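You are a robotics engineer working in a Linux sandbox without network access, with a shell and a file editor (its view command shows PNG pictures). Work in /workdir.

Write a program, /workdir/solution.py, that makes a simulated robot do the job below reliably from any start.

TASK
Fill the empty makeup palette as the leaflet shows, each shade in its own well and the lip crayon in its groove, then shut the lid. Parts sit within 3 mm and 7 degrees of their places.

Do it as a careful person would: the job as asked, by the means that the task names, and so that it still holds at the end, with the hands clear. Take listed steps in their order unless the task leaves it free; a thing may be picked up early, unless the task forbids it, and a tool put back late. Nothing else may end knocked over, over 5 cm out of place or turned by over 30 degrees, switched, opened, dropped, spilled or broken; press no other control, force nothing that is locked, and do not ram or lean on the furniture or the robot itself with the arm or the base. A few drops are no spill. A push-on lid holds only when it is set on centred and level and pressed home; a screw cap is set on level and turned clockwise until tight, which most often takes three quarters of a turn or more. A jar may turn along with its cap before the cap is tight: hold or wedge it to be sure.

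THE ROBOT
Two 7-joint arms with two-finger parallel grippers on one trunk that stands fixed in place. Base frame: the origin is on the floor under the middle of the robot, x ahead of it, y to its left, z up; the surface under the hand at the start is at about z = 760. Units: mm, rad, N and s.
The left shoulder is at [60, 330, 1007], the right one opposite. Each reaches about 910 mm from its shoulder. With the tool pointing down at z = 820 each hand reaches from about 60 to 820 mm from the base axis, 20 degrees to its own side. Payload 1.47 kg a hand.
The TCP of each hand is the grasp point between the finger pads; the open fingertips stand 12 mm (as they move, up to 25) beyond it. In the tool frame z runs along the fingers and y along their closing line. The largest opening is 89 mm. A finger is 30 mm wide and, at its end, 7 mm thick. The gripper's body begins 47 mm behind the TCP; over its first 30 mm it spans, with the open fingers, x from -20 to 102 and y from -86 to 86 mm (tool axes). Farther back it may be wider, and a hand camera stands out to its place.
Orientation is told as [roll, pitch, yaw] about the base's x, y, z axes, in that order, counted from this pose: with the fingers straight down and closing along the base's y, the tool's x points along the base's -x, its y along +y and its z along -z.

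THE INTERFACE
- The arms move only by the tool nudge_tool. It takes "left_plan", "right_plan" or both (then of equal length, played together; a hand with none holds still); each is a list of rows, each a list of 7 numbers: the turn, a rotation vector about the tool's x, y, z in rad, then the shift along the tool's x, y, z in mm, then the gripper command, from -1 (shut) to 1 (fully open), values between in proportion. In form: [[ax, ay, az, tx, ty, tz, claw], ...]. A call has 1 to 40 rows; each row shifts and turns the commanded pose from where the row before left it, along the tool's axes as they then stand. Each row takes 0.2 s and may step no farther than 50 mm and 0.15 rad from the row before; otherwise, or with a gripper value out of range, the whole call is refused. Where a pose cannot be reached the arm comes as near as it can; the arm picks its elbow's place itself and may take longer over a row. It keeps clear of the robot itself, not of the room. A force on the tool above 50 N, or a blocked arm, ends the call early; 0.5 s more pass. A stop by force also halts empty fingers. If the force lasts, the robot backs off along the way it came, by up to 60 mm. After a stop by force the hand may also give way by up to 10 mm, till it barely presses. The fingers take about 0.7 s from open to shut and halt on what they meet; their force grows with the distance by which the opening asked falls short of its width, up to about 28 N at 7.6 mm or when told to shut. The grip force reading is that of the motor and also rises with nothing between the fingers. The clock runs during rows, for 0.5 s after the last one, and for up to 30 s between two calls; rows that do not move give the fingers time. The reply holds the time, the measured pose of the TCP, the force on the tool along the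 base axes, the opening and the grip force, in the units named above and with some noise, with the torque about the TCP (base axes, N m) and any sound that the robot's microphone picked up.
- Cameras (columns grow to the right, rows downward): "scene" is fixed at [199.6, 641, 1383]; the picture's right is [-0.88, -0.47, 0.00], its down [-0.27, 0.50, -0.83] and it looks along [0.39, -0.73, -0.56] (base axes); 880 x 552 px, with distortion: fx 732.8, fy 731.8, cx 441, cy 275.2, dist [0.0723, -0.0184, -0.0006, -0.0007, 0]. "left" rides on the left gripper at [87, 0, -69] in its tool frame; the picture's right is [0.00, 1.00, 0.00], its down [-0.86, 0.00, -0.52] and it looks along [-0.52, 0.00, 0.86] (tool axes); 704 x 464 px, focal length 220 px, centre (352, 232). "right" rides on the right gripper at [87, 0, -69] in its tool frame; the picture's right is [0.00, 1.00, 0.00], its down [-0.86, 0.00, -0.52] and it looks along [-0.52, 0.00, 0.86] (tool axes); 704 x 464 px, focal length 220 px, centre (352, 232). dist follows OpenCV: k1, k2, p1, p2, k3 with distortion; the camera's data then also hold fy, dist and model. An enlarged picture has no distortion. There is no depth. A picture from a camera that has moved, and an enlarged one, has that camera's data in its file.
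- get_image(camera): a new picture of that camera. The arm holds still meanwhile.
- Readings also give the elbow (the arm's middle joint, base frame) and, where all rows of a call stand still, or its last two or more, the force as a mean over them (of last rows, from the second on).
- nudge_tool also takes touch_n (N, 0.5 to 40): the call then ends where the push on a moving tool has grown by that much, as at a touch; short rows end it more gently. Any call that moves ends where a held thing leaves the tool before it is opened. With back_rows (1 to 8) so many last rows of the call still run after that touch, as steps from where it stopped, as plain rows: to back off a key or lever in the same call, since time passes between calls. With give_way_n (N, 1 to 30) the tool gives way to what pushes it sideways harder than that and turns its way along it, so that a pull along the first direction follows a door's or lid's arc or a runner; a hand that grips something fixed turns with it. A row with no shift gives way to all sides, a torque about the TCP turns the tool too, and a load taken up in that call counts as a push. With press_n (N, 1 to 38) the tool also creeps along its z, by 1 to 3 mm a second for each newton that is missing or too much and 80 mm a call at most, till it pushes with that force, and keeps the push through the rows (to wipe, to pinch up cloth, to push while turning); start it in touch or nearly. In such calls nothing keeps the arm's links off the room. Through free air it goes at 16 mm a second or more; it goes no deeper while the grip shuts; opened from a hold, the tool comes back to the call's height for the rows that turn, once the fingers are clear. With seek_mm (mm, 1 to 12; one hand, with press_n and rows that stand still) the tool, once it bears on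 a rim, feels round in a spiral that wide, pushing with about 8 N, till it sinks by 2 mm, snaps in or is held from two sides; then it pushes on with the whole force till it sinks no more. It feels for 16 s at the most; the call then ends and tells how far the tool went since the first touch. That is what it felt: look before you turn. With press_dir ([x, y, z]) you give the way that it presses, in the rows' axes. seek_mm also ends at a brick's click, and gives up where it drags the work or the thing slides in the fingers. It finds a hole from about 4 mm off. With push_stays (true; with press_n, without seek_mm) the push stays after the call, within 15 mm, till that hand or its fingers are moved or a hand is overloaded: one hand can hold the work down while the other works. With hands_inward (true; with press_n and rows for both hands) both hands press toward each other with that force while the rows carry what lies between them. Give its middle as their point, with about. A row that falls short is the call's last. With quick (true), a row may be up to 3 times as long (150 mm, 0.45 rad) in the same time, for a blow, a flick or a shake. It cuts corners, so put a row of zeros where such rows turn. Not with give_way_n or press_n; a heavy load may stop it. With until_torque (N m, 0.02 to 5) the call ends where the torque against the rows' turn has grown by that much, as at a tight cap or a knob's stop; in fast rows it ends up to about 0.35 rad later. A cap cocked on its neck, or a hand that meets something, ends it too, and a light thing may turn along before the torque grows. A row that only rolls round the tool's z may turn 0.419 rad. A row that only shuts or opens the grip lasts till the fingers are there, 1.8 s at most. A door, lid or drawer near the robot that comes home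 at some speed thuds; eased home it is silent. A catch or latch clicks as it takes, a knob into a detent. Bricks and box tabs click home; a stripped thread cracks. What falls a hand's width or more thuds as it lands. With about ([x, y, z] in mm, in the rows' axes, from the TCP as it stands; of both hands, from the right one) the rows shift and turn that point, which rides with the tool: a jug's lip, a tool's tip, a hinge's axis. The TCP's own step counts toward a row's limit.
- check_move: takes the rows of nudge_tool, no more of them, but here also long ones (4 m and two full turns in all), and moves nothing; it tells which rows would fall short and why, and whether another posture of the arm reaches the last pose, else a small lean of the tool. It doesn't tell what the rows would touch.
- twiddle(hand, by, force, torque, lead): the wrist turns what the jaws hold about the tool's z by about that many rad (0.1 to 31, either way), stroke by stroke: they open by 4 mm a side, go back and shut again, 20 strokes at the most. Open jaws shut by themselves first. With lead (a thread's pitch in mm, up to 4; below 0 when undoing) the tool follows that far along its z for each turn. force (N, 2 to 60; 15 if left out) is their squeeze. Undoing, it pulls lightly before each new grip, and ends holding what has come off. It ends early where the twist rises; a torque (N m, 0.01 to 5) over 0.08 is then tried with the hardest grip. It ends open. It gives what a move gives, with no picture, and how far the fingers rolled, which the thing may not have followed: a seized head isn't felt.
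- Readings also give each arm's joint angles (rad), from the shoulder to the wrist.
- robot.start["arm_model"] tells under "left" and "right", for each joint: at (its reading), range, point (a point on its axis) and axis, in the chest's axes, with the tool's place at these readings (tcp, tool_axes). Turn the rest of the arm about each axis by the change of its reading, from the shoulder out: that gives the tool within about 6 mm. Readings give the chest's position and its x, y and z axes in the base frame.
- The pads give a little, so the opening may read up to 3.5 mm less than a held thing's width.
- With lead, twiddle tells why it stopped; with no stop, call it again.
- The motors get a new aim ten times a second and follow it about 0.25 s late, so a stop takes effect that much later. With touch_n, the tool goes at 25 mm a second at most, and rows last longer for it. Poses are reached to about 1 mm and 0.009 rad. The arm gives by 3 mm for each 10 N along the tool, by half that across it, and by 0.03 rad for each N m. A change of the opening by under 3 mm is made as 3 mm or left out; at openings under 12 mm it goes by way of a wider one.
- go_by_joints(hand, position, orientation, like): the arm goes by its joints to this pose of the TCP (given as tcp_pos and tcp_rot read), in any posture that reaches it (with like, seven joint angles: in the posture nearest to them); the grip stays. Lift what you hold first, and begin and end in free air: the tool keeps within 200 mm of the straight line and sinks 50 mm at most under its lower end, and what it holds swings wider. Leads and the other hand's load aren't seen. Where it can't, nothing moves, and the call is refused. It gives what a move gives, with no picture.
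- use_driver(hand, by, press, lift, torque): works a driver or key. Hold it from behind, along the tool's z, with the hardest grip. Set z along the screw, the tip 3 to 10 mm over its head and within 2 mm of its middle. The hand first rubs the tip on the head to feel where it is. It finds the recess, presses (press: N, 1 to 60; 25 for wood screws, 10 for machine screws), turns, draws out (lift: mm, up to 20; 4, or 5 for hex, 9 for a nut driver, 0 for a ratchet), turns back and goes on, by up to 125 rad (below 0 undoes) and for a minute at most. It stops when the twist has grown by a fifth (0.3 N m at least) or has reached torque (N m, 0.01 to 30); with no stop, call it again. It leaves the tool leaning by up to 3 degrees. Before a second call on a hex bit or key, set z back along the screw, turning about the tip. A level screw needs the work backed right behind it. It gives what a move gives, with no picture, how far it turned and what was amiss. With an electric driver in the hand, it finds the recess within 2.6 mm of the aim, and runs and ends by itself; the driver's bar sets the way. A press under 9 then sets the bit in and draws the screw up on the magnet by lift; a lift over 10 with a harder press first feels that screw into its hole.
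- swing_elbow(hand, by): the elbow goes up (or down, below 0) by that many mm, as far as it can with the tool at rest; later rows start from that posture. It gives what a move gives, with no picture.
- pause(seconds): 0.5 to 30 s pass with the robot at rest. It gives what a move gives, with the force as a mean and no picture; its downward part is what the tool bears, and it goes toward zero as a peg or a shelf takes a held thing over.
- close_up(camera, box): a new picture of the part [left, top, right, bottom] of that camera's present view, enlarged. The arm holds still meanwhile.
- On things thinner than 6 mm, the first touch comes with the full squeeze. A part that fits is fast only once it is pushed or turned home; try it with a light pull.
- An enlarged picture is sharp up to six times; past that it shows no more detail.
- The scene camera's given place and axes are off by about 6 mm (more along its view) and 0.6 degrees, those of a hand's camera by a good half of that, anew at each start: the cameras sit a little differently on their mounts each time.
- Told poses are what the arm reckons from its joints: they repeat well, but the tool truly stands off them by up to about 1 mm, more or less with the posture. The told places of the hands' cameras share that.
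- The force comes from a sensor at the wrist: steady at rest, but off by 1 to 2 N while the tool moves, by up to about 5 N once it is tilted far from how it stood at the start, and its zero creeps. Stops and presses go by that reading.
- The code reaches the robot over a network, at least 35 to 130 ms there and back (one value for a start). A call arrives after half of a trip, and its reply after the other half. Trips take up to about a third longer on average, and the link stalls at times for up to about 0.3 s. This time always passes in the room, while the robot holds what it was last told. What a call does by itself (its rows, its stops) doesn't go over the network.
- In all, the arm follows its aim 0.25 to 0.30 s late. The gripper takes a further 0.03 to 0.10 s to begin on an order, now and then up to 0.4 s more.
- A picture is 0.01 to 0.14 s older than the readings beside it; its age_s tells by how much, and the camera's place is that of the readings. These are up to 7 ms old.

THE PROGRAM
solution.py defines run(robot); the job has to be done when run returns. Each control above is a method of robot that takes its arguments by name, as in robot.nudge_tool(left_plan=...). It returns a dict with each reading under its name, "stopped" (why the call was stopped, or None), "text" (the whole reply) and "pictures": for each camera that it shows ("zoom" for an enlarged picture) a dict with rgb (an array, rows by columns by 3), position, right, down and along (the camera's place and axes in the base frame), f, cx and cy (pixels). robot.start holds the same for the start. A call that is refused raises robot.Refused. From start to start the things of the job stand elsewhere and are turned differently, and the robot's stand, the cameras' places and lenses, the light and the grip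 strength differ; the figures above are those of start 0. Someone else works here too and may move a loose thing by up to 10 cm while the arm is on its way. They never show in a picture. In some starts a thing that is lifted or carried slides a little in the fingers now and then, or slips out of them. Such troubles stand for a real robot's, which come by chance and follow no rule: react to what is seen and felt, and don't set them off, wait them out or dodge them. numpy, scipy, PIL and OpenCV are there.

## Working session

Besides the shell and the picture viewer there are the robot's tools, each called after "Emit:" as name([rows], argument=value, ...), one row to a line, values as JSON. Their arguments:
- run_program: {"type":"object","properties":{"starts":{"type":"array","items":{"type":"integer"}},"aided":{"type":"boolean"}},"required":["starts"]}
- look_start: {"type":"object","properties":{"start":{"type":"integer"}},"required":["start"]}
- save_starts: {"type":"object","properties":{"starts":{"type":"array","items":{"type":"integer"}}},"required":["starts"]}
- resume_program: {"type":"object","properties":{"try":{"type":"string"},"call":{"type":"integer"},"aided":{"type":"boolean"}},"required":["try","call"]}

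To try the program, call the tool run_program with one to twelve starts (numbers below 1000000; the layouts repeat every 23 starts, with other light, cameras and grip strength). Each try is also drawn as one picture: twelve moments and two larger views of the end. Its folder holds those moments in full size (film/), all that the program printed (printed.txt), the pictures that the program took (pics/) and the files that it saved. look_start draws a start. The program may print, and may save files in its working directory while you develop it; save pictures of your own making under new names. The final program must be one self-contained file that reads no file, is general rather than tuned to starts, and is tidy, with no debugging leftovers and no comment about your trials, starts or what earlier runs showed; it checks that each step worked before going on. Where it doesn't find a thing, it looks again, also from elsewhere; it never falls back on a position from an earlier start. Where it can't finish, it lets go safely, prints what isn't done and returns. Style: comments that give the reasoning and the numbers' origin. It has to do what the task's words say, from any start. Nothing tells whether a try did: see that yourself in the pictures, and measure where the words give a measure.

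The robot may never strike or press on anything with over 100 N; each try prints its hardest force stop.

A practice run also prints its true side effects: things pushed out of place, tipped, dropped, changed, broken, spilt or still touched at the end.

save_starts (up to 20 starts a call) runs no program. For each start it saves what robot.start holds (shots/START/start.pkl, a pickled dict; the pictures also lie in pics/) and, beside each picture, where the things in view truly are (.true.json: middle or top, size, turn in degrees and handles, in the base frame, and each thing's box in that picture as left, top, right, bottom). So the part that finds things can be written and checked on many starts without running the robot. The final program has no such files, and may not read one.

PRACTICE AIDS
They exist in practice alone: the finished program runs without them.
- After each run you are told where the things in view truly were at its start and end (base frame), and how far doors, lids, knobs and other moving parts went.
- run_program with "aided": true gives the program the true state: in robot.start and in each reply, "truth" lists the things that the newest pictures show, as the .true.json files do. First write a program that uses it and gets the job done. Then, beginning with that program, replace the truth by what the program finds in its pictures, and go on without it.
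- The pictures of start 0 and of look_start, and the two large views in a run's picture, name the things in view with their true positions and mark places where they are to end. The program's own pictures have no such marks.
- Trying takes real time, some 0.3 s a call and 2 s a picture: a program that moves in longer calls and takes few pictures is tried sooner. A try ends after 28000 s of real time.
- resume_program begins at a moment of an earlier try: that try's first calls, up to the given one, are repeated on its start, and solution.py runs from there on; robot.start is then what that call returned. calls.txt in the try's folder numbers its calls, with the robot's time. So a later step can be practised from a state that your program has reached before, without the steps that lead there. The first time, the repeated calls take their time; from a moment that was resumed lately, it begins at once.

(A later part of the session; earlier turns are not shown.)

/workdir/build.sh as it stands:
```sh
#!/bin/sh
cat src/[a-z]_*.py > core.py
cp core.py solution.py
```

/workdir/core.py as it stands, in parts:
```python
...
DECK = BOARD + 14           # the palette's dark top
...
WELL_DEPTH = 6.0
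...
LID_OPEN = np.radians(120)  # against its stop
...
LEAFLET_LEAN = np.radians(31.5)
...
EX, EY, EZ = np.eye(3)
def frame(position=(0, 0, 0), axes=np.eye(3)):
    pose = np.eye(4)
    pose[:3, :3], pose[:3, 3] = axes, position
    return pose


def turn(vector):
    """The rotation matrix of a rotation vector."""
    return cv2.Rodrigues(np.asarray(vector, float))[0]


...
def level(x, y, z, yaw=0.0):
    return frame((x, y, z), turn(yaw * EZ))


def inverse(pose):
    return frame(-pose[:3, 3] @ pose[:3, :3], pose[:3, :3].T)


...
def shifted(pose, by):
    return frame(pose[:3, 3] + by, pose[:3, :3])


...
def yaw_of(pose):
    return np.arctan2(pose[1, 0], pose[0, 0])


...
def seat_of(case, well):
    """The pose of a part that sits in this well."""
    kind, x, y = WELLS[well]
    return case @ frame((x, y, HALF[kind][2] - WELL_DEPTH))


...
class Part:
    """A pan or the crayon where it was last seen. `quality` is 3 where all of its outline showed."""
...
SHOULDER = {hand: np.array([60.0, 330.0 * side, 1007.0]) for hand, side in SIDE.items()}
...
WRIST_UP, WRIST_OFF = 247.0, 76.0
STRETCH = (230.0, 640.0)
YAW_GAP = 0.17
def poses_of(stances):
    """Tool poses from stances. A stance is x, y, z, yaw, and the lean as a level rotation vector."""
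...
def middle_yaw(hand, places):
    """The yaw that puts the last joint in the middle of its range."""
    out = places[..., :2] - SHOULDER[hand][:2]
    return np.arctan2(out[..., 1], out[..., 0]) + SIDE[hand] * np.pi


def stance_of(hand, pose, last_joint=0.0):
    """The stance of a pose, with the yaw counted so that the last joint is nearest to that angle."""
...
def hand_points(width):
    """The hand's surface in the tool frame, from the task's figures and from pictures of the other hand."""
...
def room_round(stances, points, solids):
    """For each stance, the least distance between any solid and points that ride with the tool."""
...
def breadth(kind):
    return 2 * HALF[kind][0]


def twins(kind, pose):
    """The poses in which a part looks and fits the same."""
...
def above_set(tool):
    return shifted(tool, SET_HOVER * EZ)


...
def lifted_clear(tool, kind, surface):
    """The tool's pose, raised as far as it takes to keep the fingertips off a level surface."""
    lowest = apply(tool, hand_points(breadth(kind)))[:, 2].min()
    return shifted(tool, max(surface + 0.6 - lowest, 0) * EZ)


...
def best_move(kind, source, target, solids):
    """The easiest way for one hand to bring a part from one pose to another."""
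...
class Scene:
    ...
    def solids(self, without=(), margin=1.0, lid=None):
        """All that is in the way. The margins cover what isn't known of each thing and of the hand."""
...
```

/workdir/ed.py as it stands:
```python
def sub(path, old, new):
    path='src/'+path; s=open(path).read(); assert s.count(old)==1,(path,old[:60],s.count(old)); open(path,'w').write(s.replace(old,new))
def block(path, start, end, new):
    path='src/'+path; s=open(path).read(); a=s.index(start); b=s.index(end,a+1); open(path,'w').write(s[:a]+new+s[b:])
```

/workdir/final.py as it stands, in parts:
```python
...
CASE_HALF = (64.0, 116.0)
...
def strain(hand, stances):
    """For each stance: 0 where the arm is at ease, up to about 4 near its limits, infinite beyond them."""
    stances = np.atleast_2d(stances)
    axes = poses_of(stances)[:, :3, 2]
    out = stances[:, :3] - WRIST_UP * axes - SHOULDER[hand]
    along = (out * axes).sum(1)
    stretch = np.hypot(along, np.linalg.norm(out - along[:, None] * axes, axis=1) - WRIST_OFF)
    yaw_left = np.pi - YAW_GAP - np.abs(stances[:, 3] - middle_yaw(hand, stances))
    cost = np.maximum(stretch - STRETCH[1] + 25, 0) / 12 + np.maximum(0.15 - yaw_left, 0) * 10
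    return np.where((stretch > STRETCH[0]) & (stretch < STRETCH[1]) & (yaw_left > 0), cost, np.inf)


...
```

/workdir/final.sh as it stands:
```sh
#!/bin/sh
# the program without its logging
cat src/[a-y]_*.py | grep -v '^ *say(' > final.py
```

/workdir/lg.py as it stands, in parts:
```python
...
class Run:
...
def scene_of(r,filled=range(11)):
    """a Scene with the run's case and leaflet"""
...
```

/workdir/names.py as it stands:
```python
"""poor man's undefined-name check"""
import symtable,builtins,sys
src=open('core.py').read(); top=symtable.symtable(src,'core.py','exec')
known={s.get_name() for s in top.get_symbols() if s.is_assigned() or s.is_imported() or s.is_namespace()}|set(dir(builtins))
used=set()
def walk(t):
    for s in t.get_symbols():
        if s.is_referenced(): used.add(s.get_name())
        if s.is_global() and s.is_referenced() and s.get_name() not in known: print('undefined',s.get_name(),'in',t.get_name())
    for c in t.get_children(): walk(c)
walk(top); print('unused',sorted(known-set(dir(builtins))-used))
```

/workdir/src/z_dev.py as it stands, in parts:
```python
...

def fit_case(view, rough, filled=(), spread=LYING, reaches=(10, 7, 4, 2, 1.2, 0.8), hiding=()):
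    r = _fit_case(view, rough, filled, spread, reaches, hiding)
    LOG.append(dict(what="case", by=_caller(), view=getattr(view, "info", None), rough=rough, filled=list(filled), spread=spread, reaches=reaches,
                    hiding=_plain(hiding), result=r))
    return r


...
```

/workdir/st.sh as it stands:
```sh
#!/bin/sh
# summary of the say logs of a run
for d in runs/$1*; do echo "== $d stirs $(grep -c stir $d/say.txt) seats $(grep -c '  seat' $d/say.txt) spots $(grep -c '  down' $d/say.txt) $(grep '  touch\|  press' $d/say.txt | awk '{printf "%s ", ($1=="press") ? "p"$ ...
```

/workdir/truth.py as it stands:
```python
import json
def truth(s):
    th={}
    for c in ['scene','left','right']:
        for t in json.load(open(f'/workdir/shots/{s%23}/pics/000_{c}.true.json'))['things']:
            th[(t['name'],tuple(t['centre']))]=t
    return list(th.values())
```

```bash
cd /workdir && sed -i 's/reaches=(10, 7, 4, 2, 1.2, 0.8), hiding=()):/reaches=(10, 7, 4, 2, 1.2), hiding=()):/' src/z_dev.py && ./build.sh && cat t_plan.py && cat dev.py | head -60 && ls shots | head -50 && cat runs/035_start24/say.txt | cut -c1-170 | head -150
```

```text
from core import *
from truth import truth
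import time,sys
print([round(fingertip(w),1) for w in (0,14,30,36,89)],len(hand_points(30)))
def layout(s):
    T=truth(s); c=[t for t in T if t['name']=='refill case'][0]; b=[t for t in T if t['name']=='project board'][0]['centre']
    case=level(*c['centre'][:2],DECK,np.radians(c['yaw']+90)); parts=[]
    for t in T:
        k={'eyeshadow refill':'square','blush refill':'round','lip crayon':'crayon'}.get(t['name'])
        if k: parts.append(Part(k,level(*t['centre'],np.radians(t['yaw']+90)),None,t['tilt']))
    leaf=frame((b[0]+183,b[1]-77,822),turn((LEAFLET_LEAN-np.pi/2)*EY))
    return case,parts,leaf
def fixed(case,leaf,a=LID_OPEN):
    lid=case@frame((HINGE_X,0,0),turn(a*EY))
    return [Solid(lid,(-130,-116,0),(0,116,12),4),Solid(lid,(-142,-18,0),(-130,18,12),4),Solid(leaf,*LEAFLET_BOX,8),Solid(case,(-64,-116,-14),(70,116,0),0),Solid(np.eye(4),(0,-900,700),(1200,900,760),0)]
if __name__=='__main__':
  for s in range(23):
    case,parts,leaf=layout(s); F=fixed(case,leaf); t=time.time(); out=[]
    for p in parts:
        S=F+[Solid.of_part(q.kind,q.pose,1) for q in parts if q is not p]
        best=min((min(c for c,_ in best_take(h,p.kind,p.pose,grip_on(p.kind,l),S)),h[0],l) for h in SIDE for l in (0,-.12,.12,-.24,.24,-.36,.36,.5,-.5))
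        if best[0]>1.5: out.append((p.kind,(p.pose[:2,3]-case[:2,3]).tolist(),round(float(best[0]),1),*best[1:]))
    ws=[]
    for w,(k,_,_) in enumerate(WELLS):
        S=F+[Solid.of_part(WELLS[i][0],seat_of(case,i),.6) for i in range(w)]
        best=min((min(c for c,_ in best_set(h,k,seat_of(case,w),grip_on(k,l),DECK,S)),h[0],l) for h in SIDE for l in (0,-.12,.12,-.24,.24,-.36,.36))
        if best[0]>2: ws.append((w,round(float(best[0]),1),*best[1:]))
    print(s,round(time.time()-t),out,'WELLS',ws)
import json,glob,cv2,numpy as np
from mont import mont
def load(f):
    j=json.load(open(f[:-4]+'.json')); p={k:(np.array(v,float) if isinstance(v,list) else v) for k,v in j.items()}
    p['rgb']=cv2.imread(f)[:,:,::-1].copy(); return p
def proj(p,X):
    d=np.asarray(X,float)-p['position']
    z=d@p['along']; return np.stack([p['cx']+p['f']*(d@p['right'])/z,p['cy']+p['f']*(d@p['down'])/z],-1)
def ortho(p,x0,x1,y0,y1,z,res):
    xs=np.arange(x1,x0,-res); ys=np.arange(y1,y0,-res)
    X=np.stack([*np.meshgrid(xs,ys,indexing='ij'),np.full((len(xs),len(ys)),z)],-1)
    uv=(proj(p,X)-0.5).astype(np.float32)
    return cv2.remap(p['rgb'],uv[...,0],uv[...,1],cv2.INTER_LINEAR)
def save(im,f='v/a.png'): cv2.imwrite(f,im[:,:,::-1] if im.ndim==3 else im)
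import pickle
def data(s):
    return pickle.load(open(sorted(glob.glob(f'runs/*_start{s}/data.pkl'))[-1],'rb'))
def label(im,t):
    im=np.ascontiguousarray(im); cv2.putText(im,str(t),(4,22),0,0.8,(255,255,0),2); return im
def overlay(view,matches,pose,k=2):
    im=cv2.resize(view.rgb.astype(np.uint8),None,fx=k,fy=k,interpolation=cv2.INTER_CUBIC)
    from core import apply
    p=view.project(apply(pose,matches.points))
    for a,b,f in zip(p,matches.pixels,matches.found):
        if not np.isfinite(a).all() or abs(a).max()>5000: continue
        cv2.circle(im,tuple(np.round((a+.5)*k-.5).astype(int).tolist()),1,(0,255,0) if f else (255,0,255),-1)
        if f: cv2.circle(im,tuple(np.round((b+.5)*k-.5).astype(int).tolist()),1,(255,255,0),-1)
    return im[::-1,::-1].copy()
0
1
10
11
12
13
14
15
16
17
18
19
2
20
21
22
3
4
5
6
7
8
9
TROUBLE the palette isn't where it was
  leaflet 1.0 [123.6  -90.97  41.77]
  lid seen 120.25 0.64
  round done {0: 0.21, 1: 0.11, 2: 0.12, 3: 0.07, 4: 0.13, 6: 0.09, 7: 0.17, 8: 0.17, 9: 0.09, 10: 0.0} 10
case [711.69 -54.04 780.  ] 179.15 [array([ 4.93, -3.77,  1.81]), array([-2.73,  0.92,  0.33])]
well 0 [ 772.02 -345.96  771.57] [ 0.2  -0.07] False 143.0 137.4
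  direct 2.59 right 42.0
  take right [ 771.82 -346.63  771.96] change [-0.48 -0.34  0.55] [-0.3  -0.12 -0.03] 3.0
  held [-0.11  0.29 -0.52] [ 0.25  0.04 -0.09] 2.72
   case [0.03 1.05 0.53] [ 0.03 -0.07  0.02]
   in [ 0.32 -0.17  3.99] drop 0.0
   stir [ 0.12  0.53 -0.41] [-0.4, -0.4, 2.2]
   case [-0.11 -1.01  0.13] [ 0.06 -0.06 -0.12]
  seat 0 [ 0.04 -0.7   0.04] [ 0.   -0.   -0.06] 3.0
well 1 [579.39  70.19 771.78] [ 0.1  -0.04] False 192.4 188.9
  direct inf None None
  by spot 9.44 right [ 711.76 -214.09  773.  ]
  take right [578.07  70.22 773.  ] change [-0.7   1.11  1.23] [-0.2  -0.26 -0.16] 2.42
  down [ 0.36 -0.41  0.32] [-1.0, -0.3, 1.6]
well 1 [ 712.22 -213.53  773.14] [ 0.1  -0.05] False 196.3 245.1
  direct 1.26 right 42.0
  not there
well 1 [ 635.85 -198.5   772.75] [ 0.09 -0.04] False 196.3 266.2
  direct 3.61 right 42.0
  take right [ 635.96 -199.29  773.  ] change [-0.12  0.79  0.26] [0.12 0.8  0.09] 3.0
  held [ 0.09  0.87 -0.61] [ 0.83 -0.16  0.15] 2.86
   case [0.12 0.75 0.34] [-0.02 -0.16  0.22]
   in [-0.45 -0.25  3.56] drop 0.0
   stir [ 0.25  0.25 -0.74] [0.5, 1.2, 1.6]
   case [-0.6  -0.87  0.01] [ 0.04 -0.15 -0.01]
  seat 1 [-0.31 -0.49 -0.02] [ 0.01 -0.04  0.03] 3.0
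well 2 [ 541.54 -281.31  769.91] [ 0.11 -0.05] False 311.8 308.5
  direct 1.47 right 42.0
  take right [ 540.08 -282.27  772.43] change [0.07 1.77 2.5 ] [-0.37 -2.87  0.16] 2.91
  held [-0.1  -0.76  0.12] [-1.12  0.03  0.08] 2.88
   case [-0.24  0.9   0.34] [-0.11 -0.1   0.11]
   in [-0.15  0.21  4.5 ] drop 0.0
   stir [-0.05  0.01 -0.5 ] [-1.2, -0.8, 0.7]
   case [-0.02 -0.97 -0.29] [ 0.07 -0.1  -0.16]
  seat 2 [-0.17 -0.61 -0.11] [ 0.06 -0.01 -0.32] 2.94
well 3 [601.2  221.19 765.17] [0.05 0.04] False 360.2 356.9
  direct 1.78 left 42.0
  take left [599.86 220.3  767.03] change [-0.51  1.54  1.86] [ 0.31 -0.22  0.22] 3.0
  held [-0.39 -0.89  0.88] [ 0.54 -0.35  0.15] 2.78
   case [-0.72  0.77  0.44] [-0.2   0.01  0.02]
   in [-0.42 -0.01  0.79] drop 0.23
   case [ 0.26 -0.6  -0.44] [0.06 0.02 0.  ]
  seat 3 [ 0.01 -0.48 -0.04] [ 0.03 -0.01 -0.56] 2.97
well 4 [ 596.98 -343.52  771.45] [ 0.12 -0.05] False 399.2 356.9
  direct 2.23 right 42.0
  take right [ 596.44 -343.71  772.41] change [-0.41  0.37  0.98] [-0.14  0.23 -0.23] 2.98
  held [-0.01  0.25 -0.14] [-0.04  0.17 -0.24] 2.93
   case [0.45 0.95 0.67] [0.07 0.17 0.15]
   in [-0.27 -0.28  4.45] drop 0.0
   stir [-0.17 -0.18 -0.25] [-0.9, -0.5, 2.4]
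   case [ 0.04 -1.43  0.23] [ 0.17 -0.12 -0.11]
  seat 4 [-0.73 -0.75 -0.06] [ 0.03 -0.02 -0.12] 3.0
well 5 [567.58 154.9  771.13] [-0.   -0.02] False 445.9 437.2
  direct 1.85 right 42.0
  take right [567.45 154.49 773.  ] change [0.36 0.07 1.88] [-0.12 -1.38 -0.2 ] 3.0
  held [-0.42  0.8  -0.19] [-2.55  0.03  0.37] 2.95
   case [0.35 0.93 0.47] [-0.09  0.15  0.34]
TROUBLE the part has slid too far in the fingers
  down [-0.5  0.1 -0.1] [-0.4, -0.9, 3.2]
  lid seen 120.25 0.69
well 5 [567.44 155.65 771.58] [ 0.01 -0.02] False 545.8 543.1
  direct 1.83 right 42.0
  take right [566.16 154.72 773.  ] change [-1.37  0.72  1.46] [-0.09  1.79  0.02] 2.98
  held [-0.1  -0.42  1.02] [ 0.39 -0.22  0.05] 2.9
   case [-0.24  0.83  0.62] [0.15 0.2  0.03]
   in [-0.22 -0.3  -0.05] drop 0.29
   case [ 0.08 -1.3   0.11] [ 0.17 -0.19 -0.18]
  seat 5 [-0.59 -0.6  -0.07] [ 0.02 -0.04 -0.2 ] 3.0
well 6 [668.33 142.58 771.26] [-0.02  0.09] False 620.6 612.1
  direct 6.09 left 42.0
  by spot 2.03 left [562.71 136.5  773.  ]
  take left [666.25 142.43 773.  ] change [-0.24  2.07  1.75] [1.53 0.03 0.08] 2.78
  down [-0.81  0.4   0.83] [-0.2, -0.1, 0.2]
well 6 [563.27 137.63 771.69] [-0.02  0.09] False 674.2 640.5
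  direct 2.02 right 42.0
  take right [563.44 137.39 772.96] change [0.24 0.18 1.26] [0.11 0.1  0.08] 3.0
  held [-0.59  0.98 -0.9 ] [-2.65  0.06  0.04] 2.9
   case [0.33 0.56 0.18] [-0.    0.21 -0.13]
TROUBLE the part has slid too far in the fingers
  down [-0.9 -0.4  0.1] [-0.1, -0.3, 0.4]
  lid seen 120.5 0.68
well 6 [562.38 137.7  772.01] [-0.01  0.11] False 771.2 768.5
  direct 2.0 right 42.0
  take right [562.43 137.6  772.76] change [0.09 0.05 0.74] [ 0.24  0.14 -0.02] 3.0
  held [-0.47  0.15 -0.38] [-0.26 -0.09  0.01] 2.98
   case [0.72 0.46 0.57] [-0.02  0.1  -0.23]
   in [ 0.46 -0.15  0.79] drop 0.0
   case [-0.71 -0.83  0.14] [ 0.06 -0.04  0.11]
  seat 6 [ 0.58 -0.27 -0.08] [-0.02  0.05 -0.04] 3.0
well 7 [ 543.07 -217.48  771.8 ] [0.14 0.09] False 839.1 835.9
  direct 5.09 right 42.0
  take right [ 543.03 -217.07  772.81] change [-0.33  0.23  1.01] [ 0.85 -0.1   0.14] 3.0
  held [-0.55  1.02  0.33] [-0.55  0.14  0.13] 2.98
   case [0.36 1.5  0.26] [-0.37  0.16  0.01]
   in [-0.74  0.55  2.71] drop 0.0
   stir [-0.44  0.25 -0.09] [0.9, 1.4, 2.8]
   case [-0.29 -0.77 -0.93] [-0.11  0.05  0.09]
  seat 7 [-0.36 -1.15 -0.05] [ 0.03  0.02 -0.21] 3.0
well 8 [719.25 169.11 773.18] [0.13 0.11] False 904.3 901.0
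  direct 1.02 left 48.0
  take left [718.44 168.48 773.  ] change [-0.64  0.81 -0.18] [-0.14  0.32  0.  ] 3.0
  held [ 0.11  0.69 -0.6 ] [ 0.53  0.21 -0.  ] 2.71
   case [-1.18 -0.13 -0.39] [-0.06  0.04  0.48]
   in [ 0.21 -0.5   0.43] drop 0.0
   case [1.22 0.19 0.17] [-0.46 -0.08 -0.14]
  seat 8 [ 0.97 -1.08  0.07] [ 0.   -0.04 -0.  ] 3.0
well 9 [ 621.39 -272.41  772.57] [ 0.07 -0.06] False 937.5 945.8
  direct 3.9 right 48.0
  take right [ 620.47 -273.2   773.  ] change [-0.22  1.19  0.43] [-0.3  -0.07 -0.  ] 3.0
  held [-0.   -0.63  0.12] [ 0.54  0.31 -0.  ] 2.94
   case [-0.34  0.52 -0.18] [ 0.1   0.12 -0.4 ]
   in [ 0.07 -0.02  0.14] drop 0.0
   case [ 0.55 -1.23  0.19] [-0.23 -0.05 -0.12]
  seat 9 [ 0.11 -0.64 -0.07] [ 0.02 -0.01  0.  ] 3.0
well 10 [524.44 -36.24 772.3 ] [0. 0.] False 937.5 987.4
  direct 8.16 right 26.0
  by spot 8.16 left [562.43 136.46 773.  ]
  take right [525.   -36.86 772.65] change [-0.47  0.75  0.2 ] [-0.15  0.    0.02] 2.57
  held [ 0.26 -0.14  1.4 ] [-0.12 -0.   -0.06] 2.52
   case [-0.29  0.57  0.06] [ 0.26 -0.13  0.21]
TROUBLE the part has slid too far in the fingers
  down [ 0.9 -0.3  0.1] [-1.0, 0.4, 2.5]
  lid seen 120.25 0.64
well 10 [525.35 -36.58 773.08] [0. 0.] False 937.5 1085.4
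  direct 7.72 right 26.0
  by spot 7.72 left [552.48 135.94 773.  ]
  take right [525.63 -37.4  773.  ] change [-0.02  0.86 -0.09] [-0.02  0.    0.02] 2.57
  held [ 0.25 -0.62  0.02] [-0.18 -0.   -0.19] 2.46
   case [-0.53 -0.01 -0.19] [ 0.26 -0.09  0.02]
   in [-0.24  0.61  4.49] drop 4.33
   stir [0.06 0.41 3.59] [-0.4, -1.0, 2.4]
   case [-0.21  0.08 -0.31] [-0.07 -0.07 -0.06]
  seat 10 [ 0.98 -1.29  0.2 ] [-0.01 -0.   -0.16] 3.0
   case [ 1.3  -1.1   0.97] [0.3  0.05 0.42]
  seat 0 [-0.97 -0.09 -0.07] [ 0.03 -0.05 -0.52] 3.0
   case [-0.72 -0.08  0.58] [ 0.26 -0.07 -0.23]
  seat 1 [-0.51 -0.27 -0.1 ] [ 0.04 -0.05 -0.15] 2.97
   case [-0.27  0.22  0.95] [ 0.1  -0.05 -0.29]
  seat 2 [-0.31 -0.31 -0.21] [ 0.06 -0.06 -0.12] 2.97
   case [-0.38  0.42 -0.66] [-0.02 -0.09  0.3 ]
  seat 3 [-0.18 -0.52 -0.07] [ 0.04 -0.01 -0.89] 3.0
   case [ 0.16  0.59 -0.05] [ 0.13 -0.2  -0.39]
  seat 4 [-0.46 -0.35  0.02] [ 0.02  0.01 -0.1 ] 2.97
   case [ 0.01 -0.75  0.06] [ 0.3  -0.3  -0.03]
  seat 5 [-0.91 -0.3  -0.04] [ 0.03 -0.03 -0.04] 3.0
```

```bash
cd /workdir && cat > t_u.py <<'EOF'
import core,sys
from core import *
from truth import truth
from multiprocessing import Pool
np.set_printoptions(suppress=True,precision=1,linewidth=200)
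def stretch_of(hand,stances):
    stances=np.atleast_2d(stances); axes = poses_of(stances)[:, :3, 2]
    out = stances[:, :3] - WRIST_UP * axes - SHOULDER[hand]
    along = (out * axes).sum(1)
    return np.hypot(along, np.linalg.norm(out - along[:, None] * axes, axis=1) - WRIST_OFF)
def new(hand,stances):
    stances=np.atleast_2d(stances); s=stretch_of(hand,stances)
    yaw_left = np.pi - YAW_GAP - np.abs(stances[:, 3] - middle_yaw(hand, stances))
    cost = (np.maximum(s - 612, 0) / 12)**2 + np.maximum(0.15 - yaw_left, 0) * 10
    return np.where((s > STRETCH[0]) & (s < STRETCH[1]) & (yaw_left > 0), cost, np.inf)
old=core.strain
def layout(s):
    T=truth(s); c=[t for t in T if t['name']=='refill case'][0]; b=[t for t in T if t['name']=='project board'][0]['centre']
    case=level(*c['centre'][:2],DECK,np.radians(c['yaw']+90)); parts=[]
    for t in T:
        k={'eyeshadow refill':'square','blush refill':'round','lip crayon':'crayon'}.get(t['name'])
        if k: parts.append(Part(k,level(*t['centre'],np.radians(t['yaw']+90)),None,t['tilt']))
    leaf=frame((b[0]+183,b[1]-77,822),turn((LEAFLET_LEAN-np.pi/2)*EY))
    return case,parts,leaf
def job(s):
    case,parts,leaf=layout(s); out=[f'{s} {case[:2,3]} {np.degrees(yaw_of(case)):.0f} n={len(parts)}']
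    if len(parts)!=11: return out[0]
    for name,f in (('old',old),('new',new)):
        core.strain=f
        sc=Scene.__new__(Scene); sc.case=case; sc.leaflet=leaf; sc.lid=LID_OPEN; sc.seated={}; sc.loose=list(parts); row=[]
        for w,p in enumerate(parts):
            m=best_move(p.kind,p.pose,seat_of(case,w),sc.solids(without=[p]))
            if m.hand is None: row.append('     --     ')
            else:
                st=max(stretch_of(m.hand,[stance_of(m.hand,x) for x in (m.target@m.grip,above_set(m.target@m.grip))]))
                row.append(f'{m.cost:4.1f}{m.hand[0]}{st:4.0f}/{np.degrees(np.arccos(-m.grip[2,2])):2.0f}')
            sc.loose.remove(p); sc.seated[w]=p
        out.append(name+' '+' '.join(row))
    return '\n'.join(out)
for x in Pool(2).imap(job,range(23)): print(x,flush=True)
EOF
time python3 t_u.py
```

```text
0 [637. -20.] 0 n=11
old  3.0r 611/14  1.6l 611/ 0  1.3r 616/ 0  1.3r 598/ 0  1.2l 552/ 0  1.3l 571/ 0  1.2l 591/ 0  1.2r 556/ 0  3.9l 626/14  1.0r 537/ 0  3.1r 556/ 0
new  3.0r 611/14  1.6l 611/ 0  1.4r 616/ 0  1.3r 598/ 0  1.2l 552/ 0  1.3l 571/ 0  1.2l 591/ 0  1.2r 556/ 0  4.3l 626/14  1.0r 537/ 0  3.1r 556/ 0
1 [712. -55.] 179 n=11
old  1.8r 544/ 7      --       1.4r 602/ 0  1.8l 611/ 7  1.2r 615/ 0  2.0r 619/ 7  6.1l 623/21  5.0r 638/14  1.0l 615/ 0  3.9r 627/14  7.7r 628/ 0
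new  1.8r 544/ 7      --       1.4r 602/ 0  1.8l 611/ 7  1.3r 615/ 0  2.0r 602/ 7  6.2l 623/21  6.1r 586/21  1.1l 615/ 0  4.5r 627/14  8.4r 628/ 0
2 [537.  80.] 0 n=11
old  1.2l 466/ 0  1.5l 480/ 0  1.4l 497/ 0  1.4l 516/ 0  1.1r 610/ 0  1.1l 438/ 0  1.1l 456/ 0  1.2l 477/ 0  1.1l 540/ 0  1.0l 503/ 0  2.9l 415/ 0
new  1.2l 466/ 0  1.5l 480/ 0  1.4l 497/ 0  1.4l 516/ 0  1.1r 610/ 0  1.1l 438/ 0  1.1l 456/ 0  1.2l 477/ 0  1.1l 540/ 0  1.0l 503/ 0  2.9l 415/ 0
3 [637.  30.] 0 n=11
old  1.7l 576/ 0  1.5l 591/ 0  2.0r 615/ 7  2.1l 602/ 7  1.1l 533/ 0  1.1l 549/ 0  1.2l 567/ 0  1.3r 579/ 0  1.3r 599/ 0  1.4r 557/ 0  2.8l 526/ 0
new  1.7l 576/ 0  1.5l 591/ 0  2.0r 615/ 7  2.1l 602/ 7  1.1l 533/ 0  1.1l 549/ 0  1.2l 567/ 0  1.3r 579/ 0  1.3r 599/ 0  1.4r 557/ 0  2.8l 526/ 0
4 [714. -75.] -178 n=11
old  1.2r 572/ 0  1.4r 582/ 0  1.4r 596/ 0  2.4l 623/ 7  1.3r 617/ 0      --       2.7r 612/ 7  2.9r 627/ 7  1.5l 598/ 7  6.1l 588/21      --     
new  1.2r 572/ 0  1.4r 582/ 0  1.4r 596/ 0  2.6l 623/ 7  1.3r 617/ 0      --       3.0r 612/ 7  3.3r 602/14  1.5l 598/ 7  6.1l 588/21      --     
5 [537. -70.] 0 n=11
old  1.1l 528/ 0  1.4r 525/ 0  1.7r 505/ 0  1.3l 602/ 0  1.1r 510/ 0  1.1l 514/ 0  1.2l 540/ 0  1.1r 445/ 0  1.5l 612/ 7  1.0r 427/ 0  2.8l 500/ 0
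new  1.1l 528/ 0  1.4r 525/ 0  1.7r 505/ 0  1.3l 602/ 0  1.1r 510/ 0  1.1l 514/ 0  1.2l 540/ 0  1.1r 445/ 0  1.6l 612/ 7  1.0r 427/ 0  2.8l 500/ 0
6 [ 637. -120.] 0 n=11
old  1.2r 609/ 0  3.1l 615/14  1.3r 576/ 0  5.0r 510/14  1.3r 568/ 0  1.1r 549/ 0  1.2r 533/ 0  1.1r 520/ 0  1.8r 527/ 7  1.0r 508/ 0  2.9l 608/ 0
new  1.2r 609/ 0  3.2l 615/14  1.3r 576/ 0  5.4r 482/21  1.3r 568/ 0  1.1r 549/ 0  1.2r 533/ 0  1.1r 520/ 0  1.8r 527/ 7  1.0r 508/ 0  2.9l 608/ 0
7 [537.  30.] 0 n=11
old  1.1l 483/ 0  1.4r 581/ 0  1.3l 520/ 0  1.6l 542/ 0  1.2r 574/ 0  1.2r 546/ 0  1.1l 481/ 0  1.3l 504/ 0  1.0r 510/ 0  1.0r 470/ 0  2.8l 440/ 0
new  1.1l 483/ 0  1.4r 581/ 0  1.3l 520/ 0  1.6l 542/ 0  1.2r 574/ 0  1.2r 546/ 0  1.1l 481/ 0  1.3l 504/ 0  1.0r 510/ 0  1.0r 470/ 0  2.8l 440/ 0
8 [ 637. -120.] 0 n=11
old  1.2r 609/ 0  3.3l 615/14  1.6r 576/ 0  1.8r 564/ 0  1.3r 568/ 0  1.3r 549/ 0  1.6r 524/ 7  1.1r 520/ 0  5.4r 470/21  1.0r 508/ 0  3.0l 608/ 0
new  1.2r 609/ 0  3.3l 615/14  1.6r 576/ 0  1.8r 564/ 0  1.3r 568/ 0  1.3r 549/ 0  1.6r 524/ 7  1.1r 520/ 0  5.4r 470/21  1.0r 508/ 0  3.0l 608/ 0
9 [637.  80.] 0 n=11
old  3.1l 507/14  1.6l 573/ 0  1.5l 588/ 0  1.4l 604/ 0  1.2l 517/ 0  1.3l 530/ 0  1.1l 545/ 0  1.2r 605/ 0  1.5r 596/ 7  1.0r 581/ 0  2.8l 505/ 0
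new  3.1l 507/14  1.6l 573/ 0  1.5l 588/ 0  1.4l 604/ 0  1.2l 517/ 0  1.3l 530/ 0  1.1l 545/ 0  1.2r 605/ 0  1.5r 596/ 7  1.0r 581/ 0  2.8l 505/ 0
10 [587.  30.] 0 n=11
old  1.1l 529/ 0  1.3l 545/ 0  1.5r 597/ 0  1.3l 584/ 0  1.1r 611/ 0  2.0l 492/ 7  1.2l 523/ 0  1.2r 537/ 0  1.0r 554/ 0  1.0r 513/ 0  2.8l 483/ 0
new  1.1l 529/ 0  1.3l 545/ 0  1.5r 597/ 0  1.3l 584/ 0  1.1r 611/ 0  2.0l 492/ 7  1.2l 523/ 0  1.2r 537/ 0  1.0r 554/ 0  1.0r 513/ 0  2.8l 483/ 0
11 [637. -70.] 0 n=11
old  1.7r 607/ 7  1.5r 612/ 0  1.4r 594/ 0  4.8l 635/14  1.2r 592/ 0  1.2l 596/ 0  1.2r 553/ 0  1.2r 536/ 0  1.4r 565/ 0  1.0r 521/ 0  2.8l 578/ 0
new  1.7r 607/ 7  1.5r 612/ 0  1.4r 594/ 0  5.4l 612/21  1.2r 592/ 0  1.2l 596/ 0  1.2r 553/ 0  1.2r 536/ 0  1.4r 565/ 0  1.0r 521/ 0  2.8l 578/ 0
12 [687. -70.] 0 n=11
old  4.0r 626/14  4.4l 629/14  2.0r 614/ 7 10.4l 626/29  1.6l 606/ 7  1.3r 616/ 0  3.2r 577/14  1.2r 583/ 0 10.2r 501/29  1.0r 568/ 0  2.8r 575/ 0
new  4.5r 626/14  5.3l 629/14  2.0r 614/ 7 10.8l 626/29  1.6r 610/ 7  1.3r 616/ 0  3.2r 577/14  1.2r 583/ 0 10.9r 501/29  1.0r 568/ 0  2.8r 575/ 0
13 [679. -63.] 1 n=11
old  3.5r 621/14  2.7r 626/ 7  3.1r 609/ 7  9.5l 616/29  1.9r 605/ 7  1.1r 611/ 0  2.6l 626/ 7  1.2r 578/ 0  5.4r 526/21  1.0r 564/ 0  2.9l 609/ 0
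new  3.6r 621/14  3.2r 602/14  3.1r 609/ 7  9.6l 616/29  1.9r 605/ 7  1.1r 611/ 0  3.0l 626/ 7  1.2r 578/ 0  5.4r 526/21  1.0r 564/ 0  2.9l 609/ 0
14 [637.  80.] 0 n=11
old  1.8l 561/ 0  1.6l 573/ 0  3.6r 620/14  1.5l 604/ 0  5.1r 640/14  1.2l 530/ 0  1.2l 545/ 0  1.1l 563/ 0  1.5l 600/ 7  1.0r 581/ 0  2.8l 505/ 0
new  1.8l 561/ 0  1.6l 573/ 0  3.6r 620/14  1.5l 604/ 0  5.6r 619/21  1.2l 530/ 0  1.2l 545/ 0  1.1l 563/ 0  1.5l 600/ 7  1.0r 581/ 0  2.8l 505/ 0
15 [587. -20.] 0 n=11
old  1.4r 616/ 0  1.7l 567/ 0  1.3l 588/ 0  1.6l 611/ 0  1.2l 507/ 0  1.2l 527/ 0  1.1l 550/ 0  1.2r 512/ 0  1.0r 534/ 0  1.0r 492/ 0  2.8r 514/ 0
new  1.4r 616/ 0  1.7l 567/ 0  1.3l 588/ 0  1.6l 611/ 0  1.2l 507/ 0  1.2l 527/ 0  1.1l 550/ 0  1.2r 512/ 0  1.0r 534/ 0  1.0r 492/ 0  2.8r 514/ 0
16 [587.  30.] 0 n=11
old  1.6l 502/ 7  1.5l 545/ 0  1.3r 597/ 0  1.4l 584/ 0  1.2l 487/ 0  1.3l 504/ 0  1.1l 523/ 0  1.2l 545/ 0  1.1l 609/ 0  1.0l 572/ 0  3.0l 483/ 0
new  1.6l 502/ 7  1.5l 545/ 0  1.3r 597/ 0  1.4l 584/ 0  1.2l 487/ 0  1.3l 504/ 0  1.1l 523/ 0  1.2l 545/ 0  1.1l 609/ 0  1.0l 572/ 0  3.0l 483/ 0
17 [635. -68.] 0 n=11
old  1.9r 606/ 7  1.4r 611/ 0  1.6r 593/ 0  1.5r 578/ 0  1.2r 592/ 0  1.3r 571/ 0  1.2l 616/ 0  1.1r 535/ 0  6.3l 628/21  1.0r 520/ 0  3.1r 530/ 0
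new  1.9r 606/ 7  1.4r 611/ 0  1.6r 593/ 0  1.5r 578/ 0  1.2r 592/ 0  1.3r 571/ 0  1.2l 616/ 0  1.1r 535/ 0  7.0l 628/21  1.0r 520/ 0  3.1r 530/ 0
18 [ 608. -108.] 179 n=11
old      --       4.6l 591/14  1.3r 486/ 0  1.3l 579/ 0  1.1r 502/ 0  1.3r 514/ 0  1.3r 528/ 0  1.3r 545/ 0  1.7l 528/ 7  5.4l 574/21  6.3r 536/14
new      --       4.6l 591/14  1.3r 486/ 0  1.3l 579/ 0  1.1r 502/ 0  1.3r 514/ 0  1.3r 528/ 0  1.3r 545/ 0  1.7l 528/ 7  5.4l 574/21  6.3r 536/14
19 [587. -70.] 0 n=11
old  1.2l 571/ 0  1.4l 592/ 0  1.6r 549/ 0  1.3r 533/ 0  1.1l 531/ 0  1.1l 554/ 0  1.1l 578/ 0  1.2r 490/ 0  3.3l 620/14  1.0r 474/ 0  3.0l 538/ 0
new  1.2l 571/ 0  1.4l 592/ 0  1.6r 549/ 0  1.3r 533/ 0  1.1l 531/ 0  1.1l 554/ 0  1.1l 578/ 0  1.2r 490/ 0  3.4l 620/14  1.0r 474/ 0  3.0l 538/ 0
20 [637. -20.] 0 n=11
old  3.1r 611/14  1.3l 611/ 0  1.3r 616/ 0  1.8r 572/ 7  1.6r 620/ 0  1.3l 571/ 0  1.2l 591/ 0  1.2r 556/ 0  3.0r 528/14  1.0r 537/ 0  3.6r 541/ 7
new  3.1r 611/14  1.3l 611/ 0  1.4r 616/ 0  1.8r 572/ 7  1.6r 620/ 0  1.3l 571/ 0  1.2l 591/ 0  1.2r 556/ 0  3.0r 528/14  1.0r 537/ 0  3.6r 541/ 7
21 [587.  30.] 0 n=11
old  1.1l 529/ 0  1.6l 545/ 0  1.5r 597/ 0  1.3l 584/ 0  1.2l 487/ 0  1.3l 504/ 0  1.2l 523/ 0  1.2r 537/ 0  1.1l 609/ 0  1.0r 513/ 0  2.9l 483/ 0
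new  1.1l 529/ 0  1.6l 545/ 0  1.5r 597/ 0  1.3l 584/ 0  1.2l 487/ 0  1.3l 504/ 0  1.2l 523/ 0  1.2r 537/ 0  1.1l 609/ 0  1.0r 513/ 0  2.9l 483/ 0
22 [587. -20.] 0 n=11
old  1.5r 616/ 0  1.6l 567/ 0  1.3l 588/ 0  1.5l 611/ 0  1.1l 507/ 0  1.1l 527/ 0  1.2l 550/ 0  1.2r 512/ 0  1.0r 534/ 0  1.8r 465/ 7  2.9r 514/ 0
new  1.5r 616/ 0  1.6l 567/ 0  1.3l 588/ 0  1.5l 611/ 0  1.1l 507/ 0  1.1l 527/ 0  1.2l 550/ 0  1.2r 512/ 0  1.0r 534/ 0  1.8r 465/ 7  2.9r 514/ 0
real	0m35.596s
user	1m9.426s
sys	0m0.075s
```

```bash
cd /workdir && cat > t_v.py <<'EOF'
from lg import *
def stretch_of(hand,stances):
    stances=np.atleast_2d(stances); axes = poses_of(stances)[:, :3, 2]
    out = stances[:, :3] - WRIST_UP * axes - SHOULDER[hand]
    along = (out * axes).sum(1)
    return np.hypot(along, np.linalg.norm(out - along[:, None] * axes, axis=1) - WRIST_OFF)
r=Run('035_start24'); sc=scene_of(r,())
L=r.log
for i,e in enumerate(L):
    if e['what']=='part' and e['by'].startswith('measure') and e['result']:
        c=[x for x in L[i:] if x['what']=='case'][0]
        case=level(*c['result'][:3,3],yaw_of(c['result'])); sc.case=level(*case[:2,3],DECK,yaw_of(case))
        w=len(c['filled']); sc.seated={k:None for k in c['filled']}
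        kind=e['kind']; held=inverse(e['view']['tcp'])@e['result'][0]; hand=e['view']['hand']
        seat=min(twins(kind,seat_of(case,w)),key=lambda t:np.abs(t-e['rough'])[:3,:3].sum())
        tool=seat@inverse(held); lowest=lifted_clear(tool,kind,seat[2,3]+WELL_DEPTH-7)
        st=np.array([stance_of(hand,p) for p in (shifted(lowest,EZ),above_set(lowest))])
        rooms=[room_round(np.linspace(*st,4),hand_points(breadth(kind)+5),[s]).min() for s in sc.solids(margin=0.3)]
        print(w,hand,'drop %.1f'%(lowest-tool)[2,3],stretch_of(hand,st),'yawleft',np.pi-YAW_GAP-np.abs(st[:,3]-middle_yaw(hand,st)),np.array(rooms[:5]),'%.1f'%min(rooms))
EOF
python3 t_v.py
```

```text
0 right drop 0.0 [515.84 517.35] yawleft [2.66 2.66] [8.   4.53 8.   8.   8.  ] 4.5
1 right drop 0.0 [529.62 531.06] yawleft [2.6 2.6] [8.   4.32 8.   8.   8.  ] 2.1
2 right drop 0.0 [604.61 606.66] yawleft [2.54 2.54] [8.   3.45 8.   8.   8.  ] 2.3
3 left drop 0.2 [605.87 607.54] yawleft [2.48 2.48] [8.   3.05 8.   8.   8.  ] 2.6
4 right drop 0.0 [587.26 589.04] yawleft [2.69 2.69] [8.   4.27 8.   8.   8.  ] 4.3
5 right drop 0.0 [588.54 590.15] yawleft [0.18 0.18] [ 8.    3.64 -3.33  8.    8.  ] -3.3
5 right drop 0.3 [599.22 600.91] yawleft [2.63 2.63] [8.   3.24 8.   8.   8.  ] 2.3
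6 right drop 0.0 [604.26 605.84] yawleft [0.23 0.23] [ 8.    4.03 -3.44  8.    8.  ] -3.4
6 right drop 0.0 [614.58 616.27] yawleft [0.23 0.23] [8.   4.39 2.47 8.   8.  ] 1.7
7 right drop 0.0 [634.91 636.42] yawleft [0.95 0.95] [8.   3.31 8.   8.   8.  ] 3.3
8 left drop 0.0 [612.06 614.01] yawleft [2.52 2.52] [8.   3.65 8.   8.   8.  ] 3.6
9 right drop 0.0 [623.74 624.87] yawleft [2.96 2.96] [8.   3.14 8.   8.   8.  ] 3.1
10 right drop 5.7 [628.26 629.76] yawleft [1.76 1.76] [8.   1.93 8.   8.   8.  ] 1.8
10 right drop 4.3 [628.27 629.75] yawleft [1.75 1.75] [8.   1.68 8.   8.   8.  ] 1.6
```

```bash
cd /workdir && cat > e2.py <<'EOF'
from ed import *
sub('e_plan.py', """    cost = np.maximum(stretch - STRETCH[1] + 25, 0) / 12 + np.maximum(0.15 - yaw_left, 0) * 10
""", """    cost = (np.maximum(stretch - STRETCH[1] + 28, 0) / 12) ** 2 + np.maximum(0.15 - yaw_left, 0) * 10
""")
sub('e_plan.py', "up to about 4 near its limits", "up to about 5 near its limits")
EOF
python3 e2.py && ./build.sh && ./final.sh && awk 'length>120{print FILENAME": "FNR": "length}' final.py && python3 names.py; sed -n 711p final.py
```

```text
final.py: 711: 121
unused []
        return (paper + 0.6 * wells).astype(np.float32), (np.abs(x) < CASE_HALF[0] + 22) & (np.abs(y) < CASE_HALF[1] + 6)
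```

```bash
cd /workdir && cat > e3.py <<'EOF'
from ed import *
sub('d_leaflet.py', """        return (paper + 0.6 * wells).astype(np.float32), (np.abs(x) < CASE_HALF[0] + 22) & (np.abs(y) < CASE_HALF[1] + 6)
""", """        mask = (np.abs(x) < CASE_HALF[0] + 22) & (np.abs(y) < CASE_HALF[1] + 6)
        return (paper + 0.6 * wells).astype(np.float32), mask
""")
EOF
python3 e3.py && ./build.sh && ./final.sh && awk 'length>120{print FILENAME": "FNR": "length}' final.py; python3 -c "import core; print('ok')"
```

```text
ok
```

Emit:
run_program(starts=[47])

```text
start 47: the program ran to its end; ended at 836 s after 540 calls; force stops 0; side effects: none; picture: runs/036_start47/film.png
truly, at the start (base frame, mm): refill case middle [712.0, -55.0, 773.0], turned 89.0 degrees; eyeshadow refill middle [773.0, -347.0, 771.0], turned -54.0 degrees; eyeshadow refill middle [579.0, 70.0, 773.0], turned 146.0 degrees; eyeshadow refill middle [541.0, -282.0, 773.0], turned 40.0 degrees; eyeshadow refill middle [600.0, 220.0, 767.0], turned -74.0 degrees; eyeshadow refill middle [597.0, -344.0, 772.0], turned -149.0 degrees; eyeshadow refill middle [567.0, 154.0, 773.0], turned -117.0 degrees; eyeshadow refill middle [667.0, 142.0, 773.0], turned 88.0 degrees; eyeshadow refill middle [543.0, -218.0, 773.0], turned -49.0 degrees; blush refill middle [719.0, 168.0, 773.0], turned -11.0 degrees; blush refill middle [621.0, -273.0, 773.0], turned -76.0 degrees; lip crayon middle [525.0, -37.0, 773.0], turned -75.0 degrees; refill case lid middle [603.0, -53.0, 833.0], turned to 120.0 degrees (shut 0.0, open 120.0); project board middle [652.0, -70.0, 765.0], turned -90.0 degrees
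truly, at the end (base frame, mm): refill case middle [713.0, -55.0, 773.0], turned 89.0 degrees; eyeshadow refill middle [677.0, -142.0, 781.0], turned -1.0 degrees; eyeshadow refill middle [677.0, -101.0, 781.0], turned 180.0 degrees; eyeshadow refill middle [678.0, -59.0, 781.0], turned -1.0 degrees; eyeshadow refill middle [678.0, -17.0, 781.0], turned -91.0 degrees; eyeshadow refill middle [723.0, -143.0, 781.0], turned -90.0 degrees; eyeshadow refill middle [724.0, -101.0, 781.0], turned -91.0 degrees; eyeshadow refill middle [724.0, -59.0, 781.0], turned 89.0 degrees; eyeshadow refill middle [724.0, -17.0, 781.0], turned 179.0 degrees; blush refill middle [679.0, 30.0, 781.0], turned -12.0 degrees; blush refill middle [726.0, 30.0, 781.0], turned -76.0 degrees; lip crayon middle [758.0, -81.0, 781.0], turned -91.0 degrees; bangle middle [677.0, 310.0, 765.0], turned -89.0 degrees
truly, parts that move: refill case lid turns from 0 (shut) to 120 (open) degrees: 120 at the start, -0 to 120 on the way, -0 at the end; mirror light knob turns from 0 (shut) to 120 (open) degrees: 0 at the start, 0 to 0 on the way, 0 at the end
```

```bash
cd /workdir && ./st.sh 036 && head -8 runs/036_start47/say.txt && ls runs/036_start47 && diff core.py solution.py && echo same
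```

```text
== runs/036_start47 stirs 4 seats 22 spots 2 6.14 p2.6] p4.6] p5.7] p7.5] p9.1] p11.5] p13.1] p12.0] 0.74 
  calibrated 1.02
  leaflet 0.96 [123.89 -91.16  41.93]
  lid seen 119.75 0.58
  round done {0: 0.18, 1: 0.1, 2: 0.11, 3: 0.08, 4: 0.12, 5: 0.03, 6: 0.13, 7: 0.15, 8: 0.18, 9: 0.08, 10: 0.0} 11
case [711.63 -56.03 780.  ] 179.07 [array([ 0.18, -0.02, -3.46]), array([-1.16, -0.06, -4.82])]
well 0 [ 771.92 -347.69  772.41] [ 0.17 -0.07] False 77.9 67.4
  direct 2.57 right 42.0
  take right [ 772.7  -346.85  771.69] change [ 1.01  0.06 -0.89] [-1.1  -0.25 -0.1 ] 3.0
calls.txt
dump.pkl
film
film.png
pics
printed.txt
say.txt
solution.py
same
```

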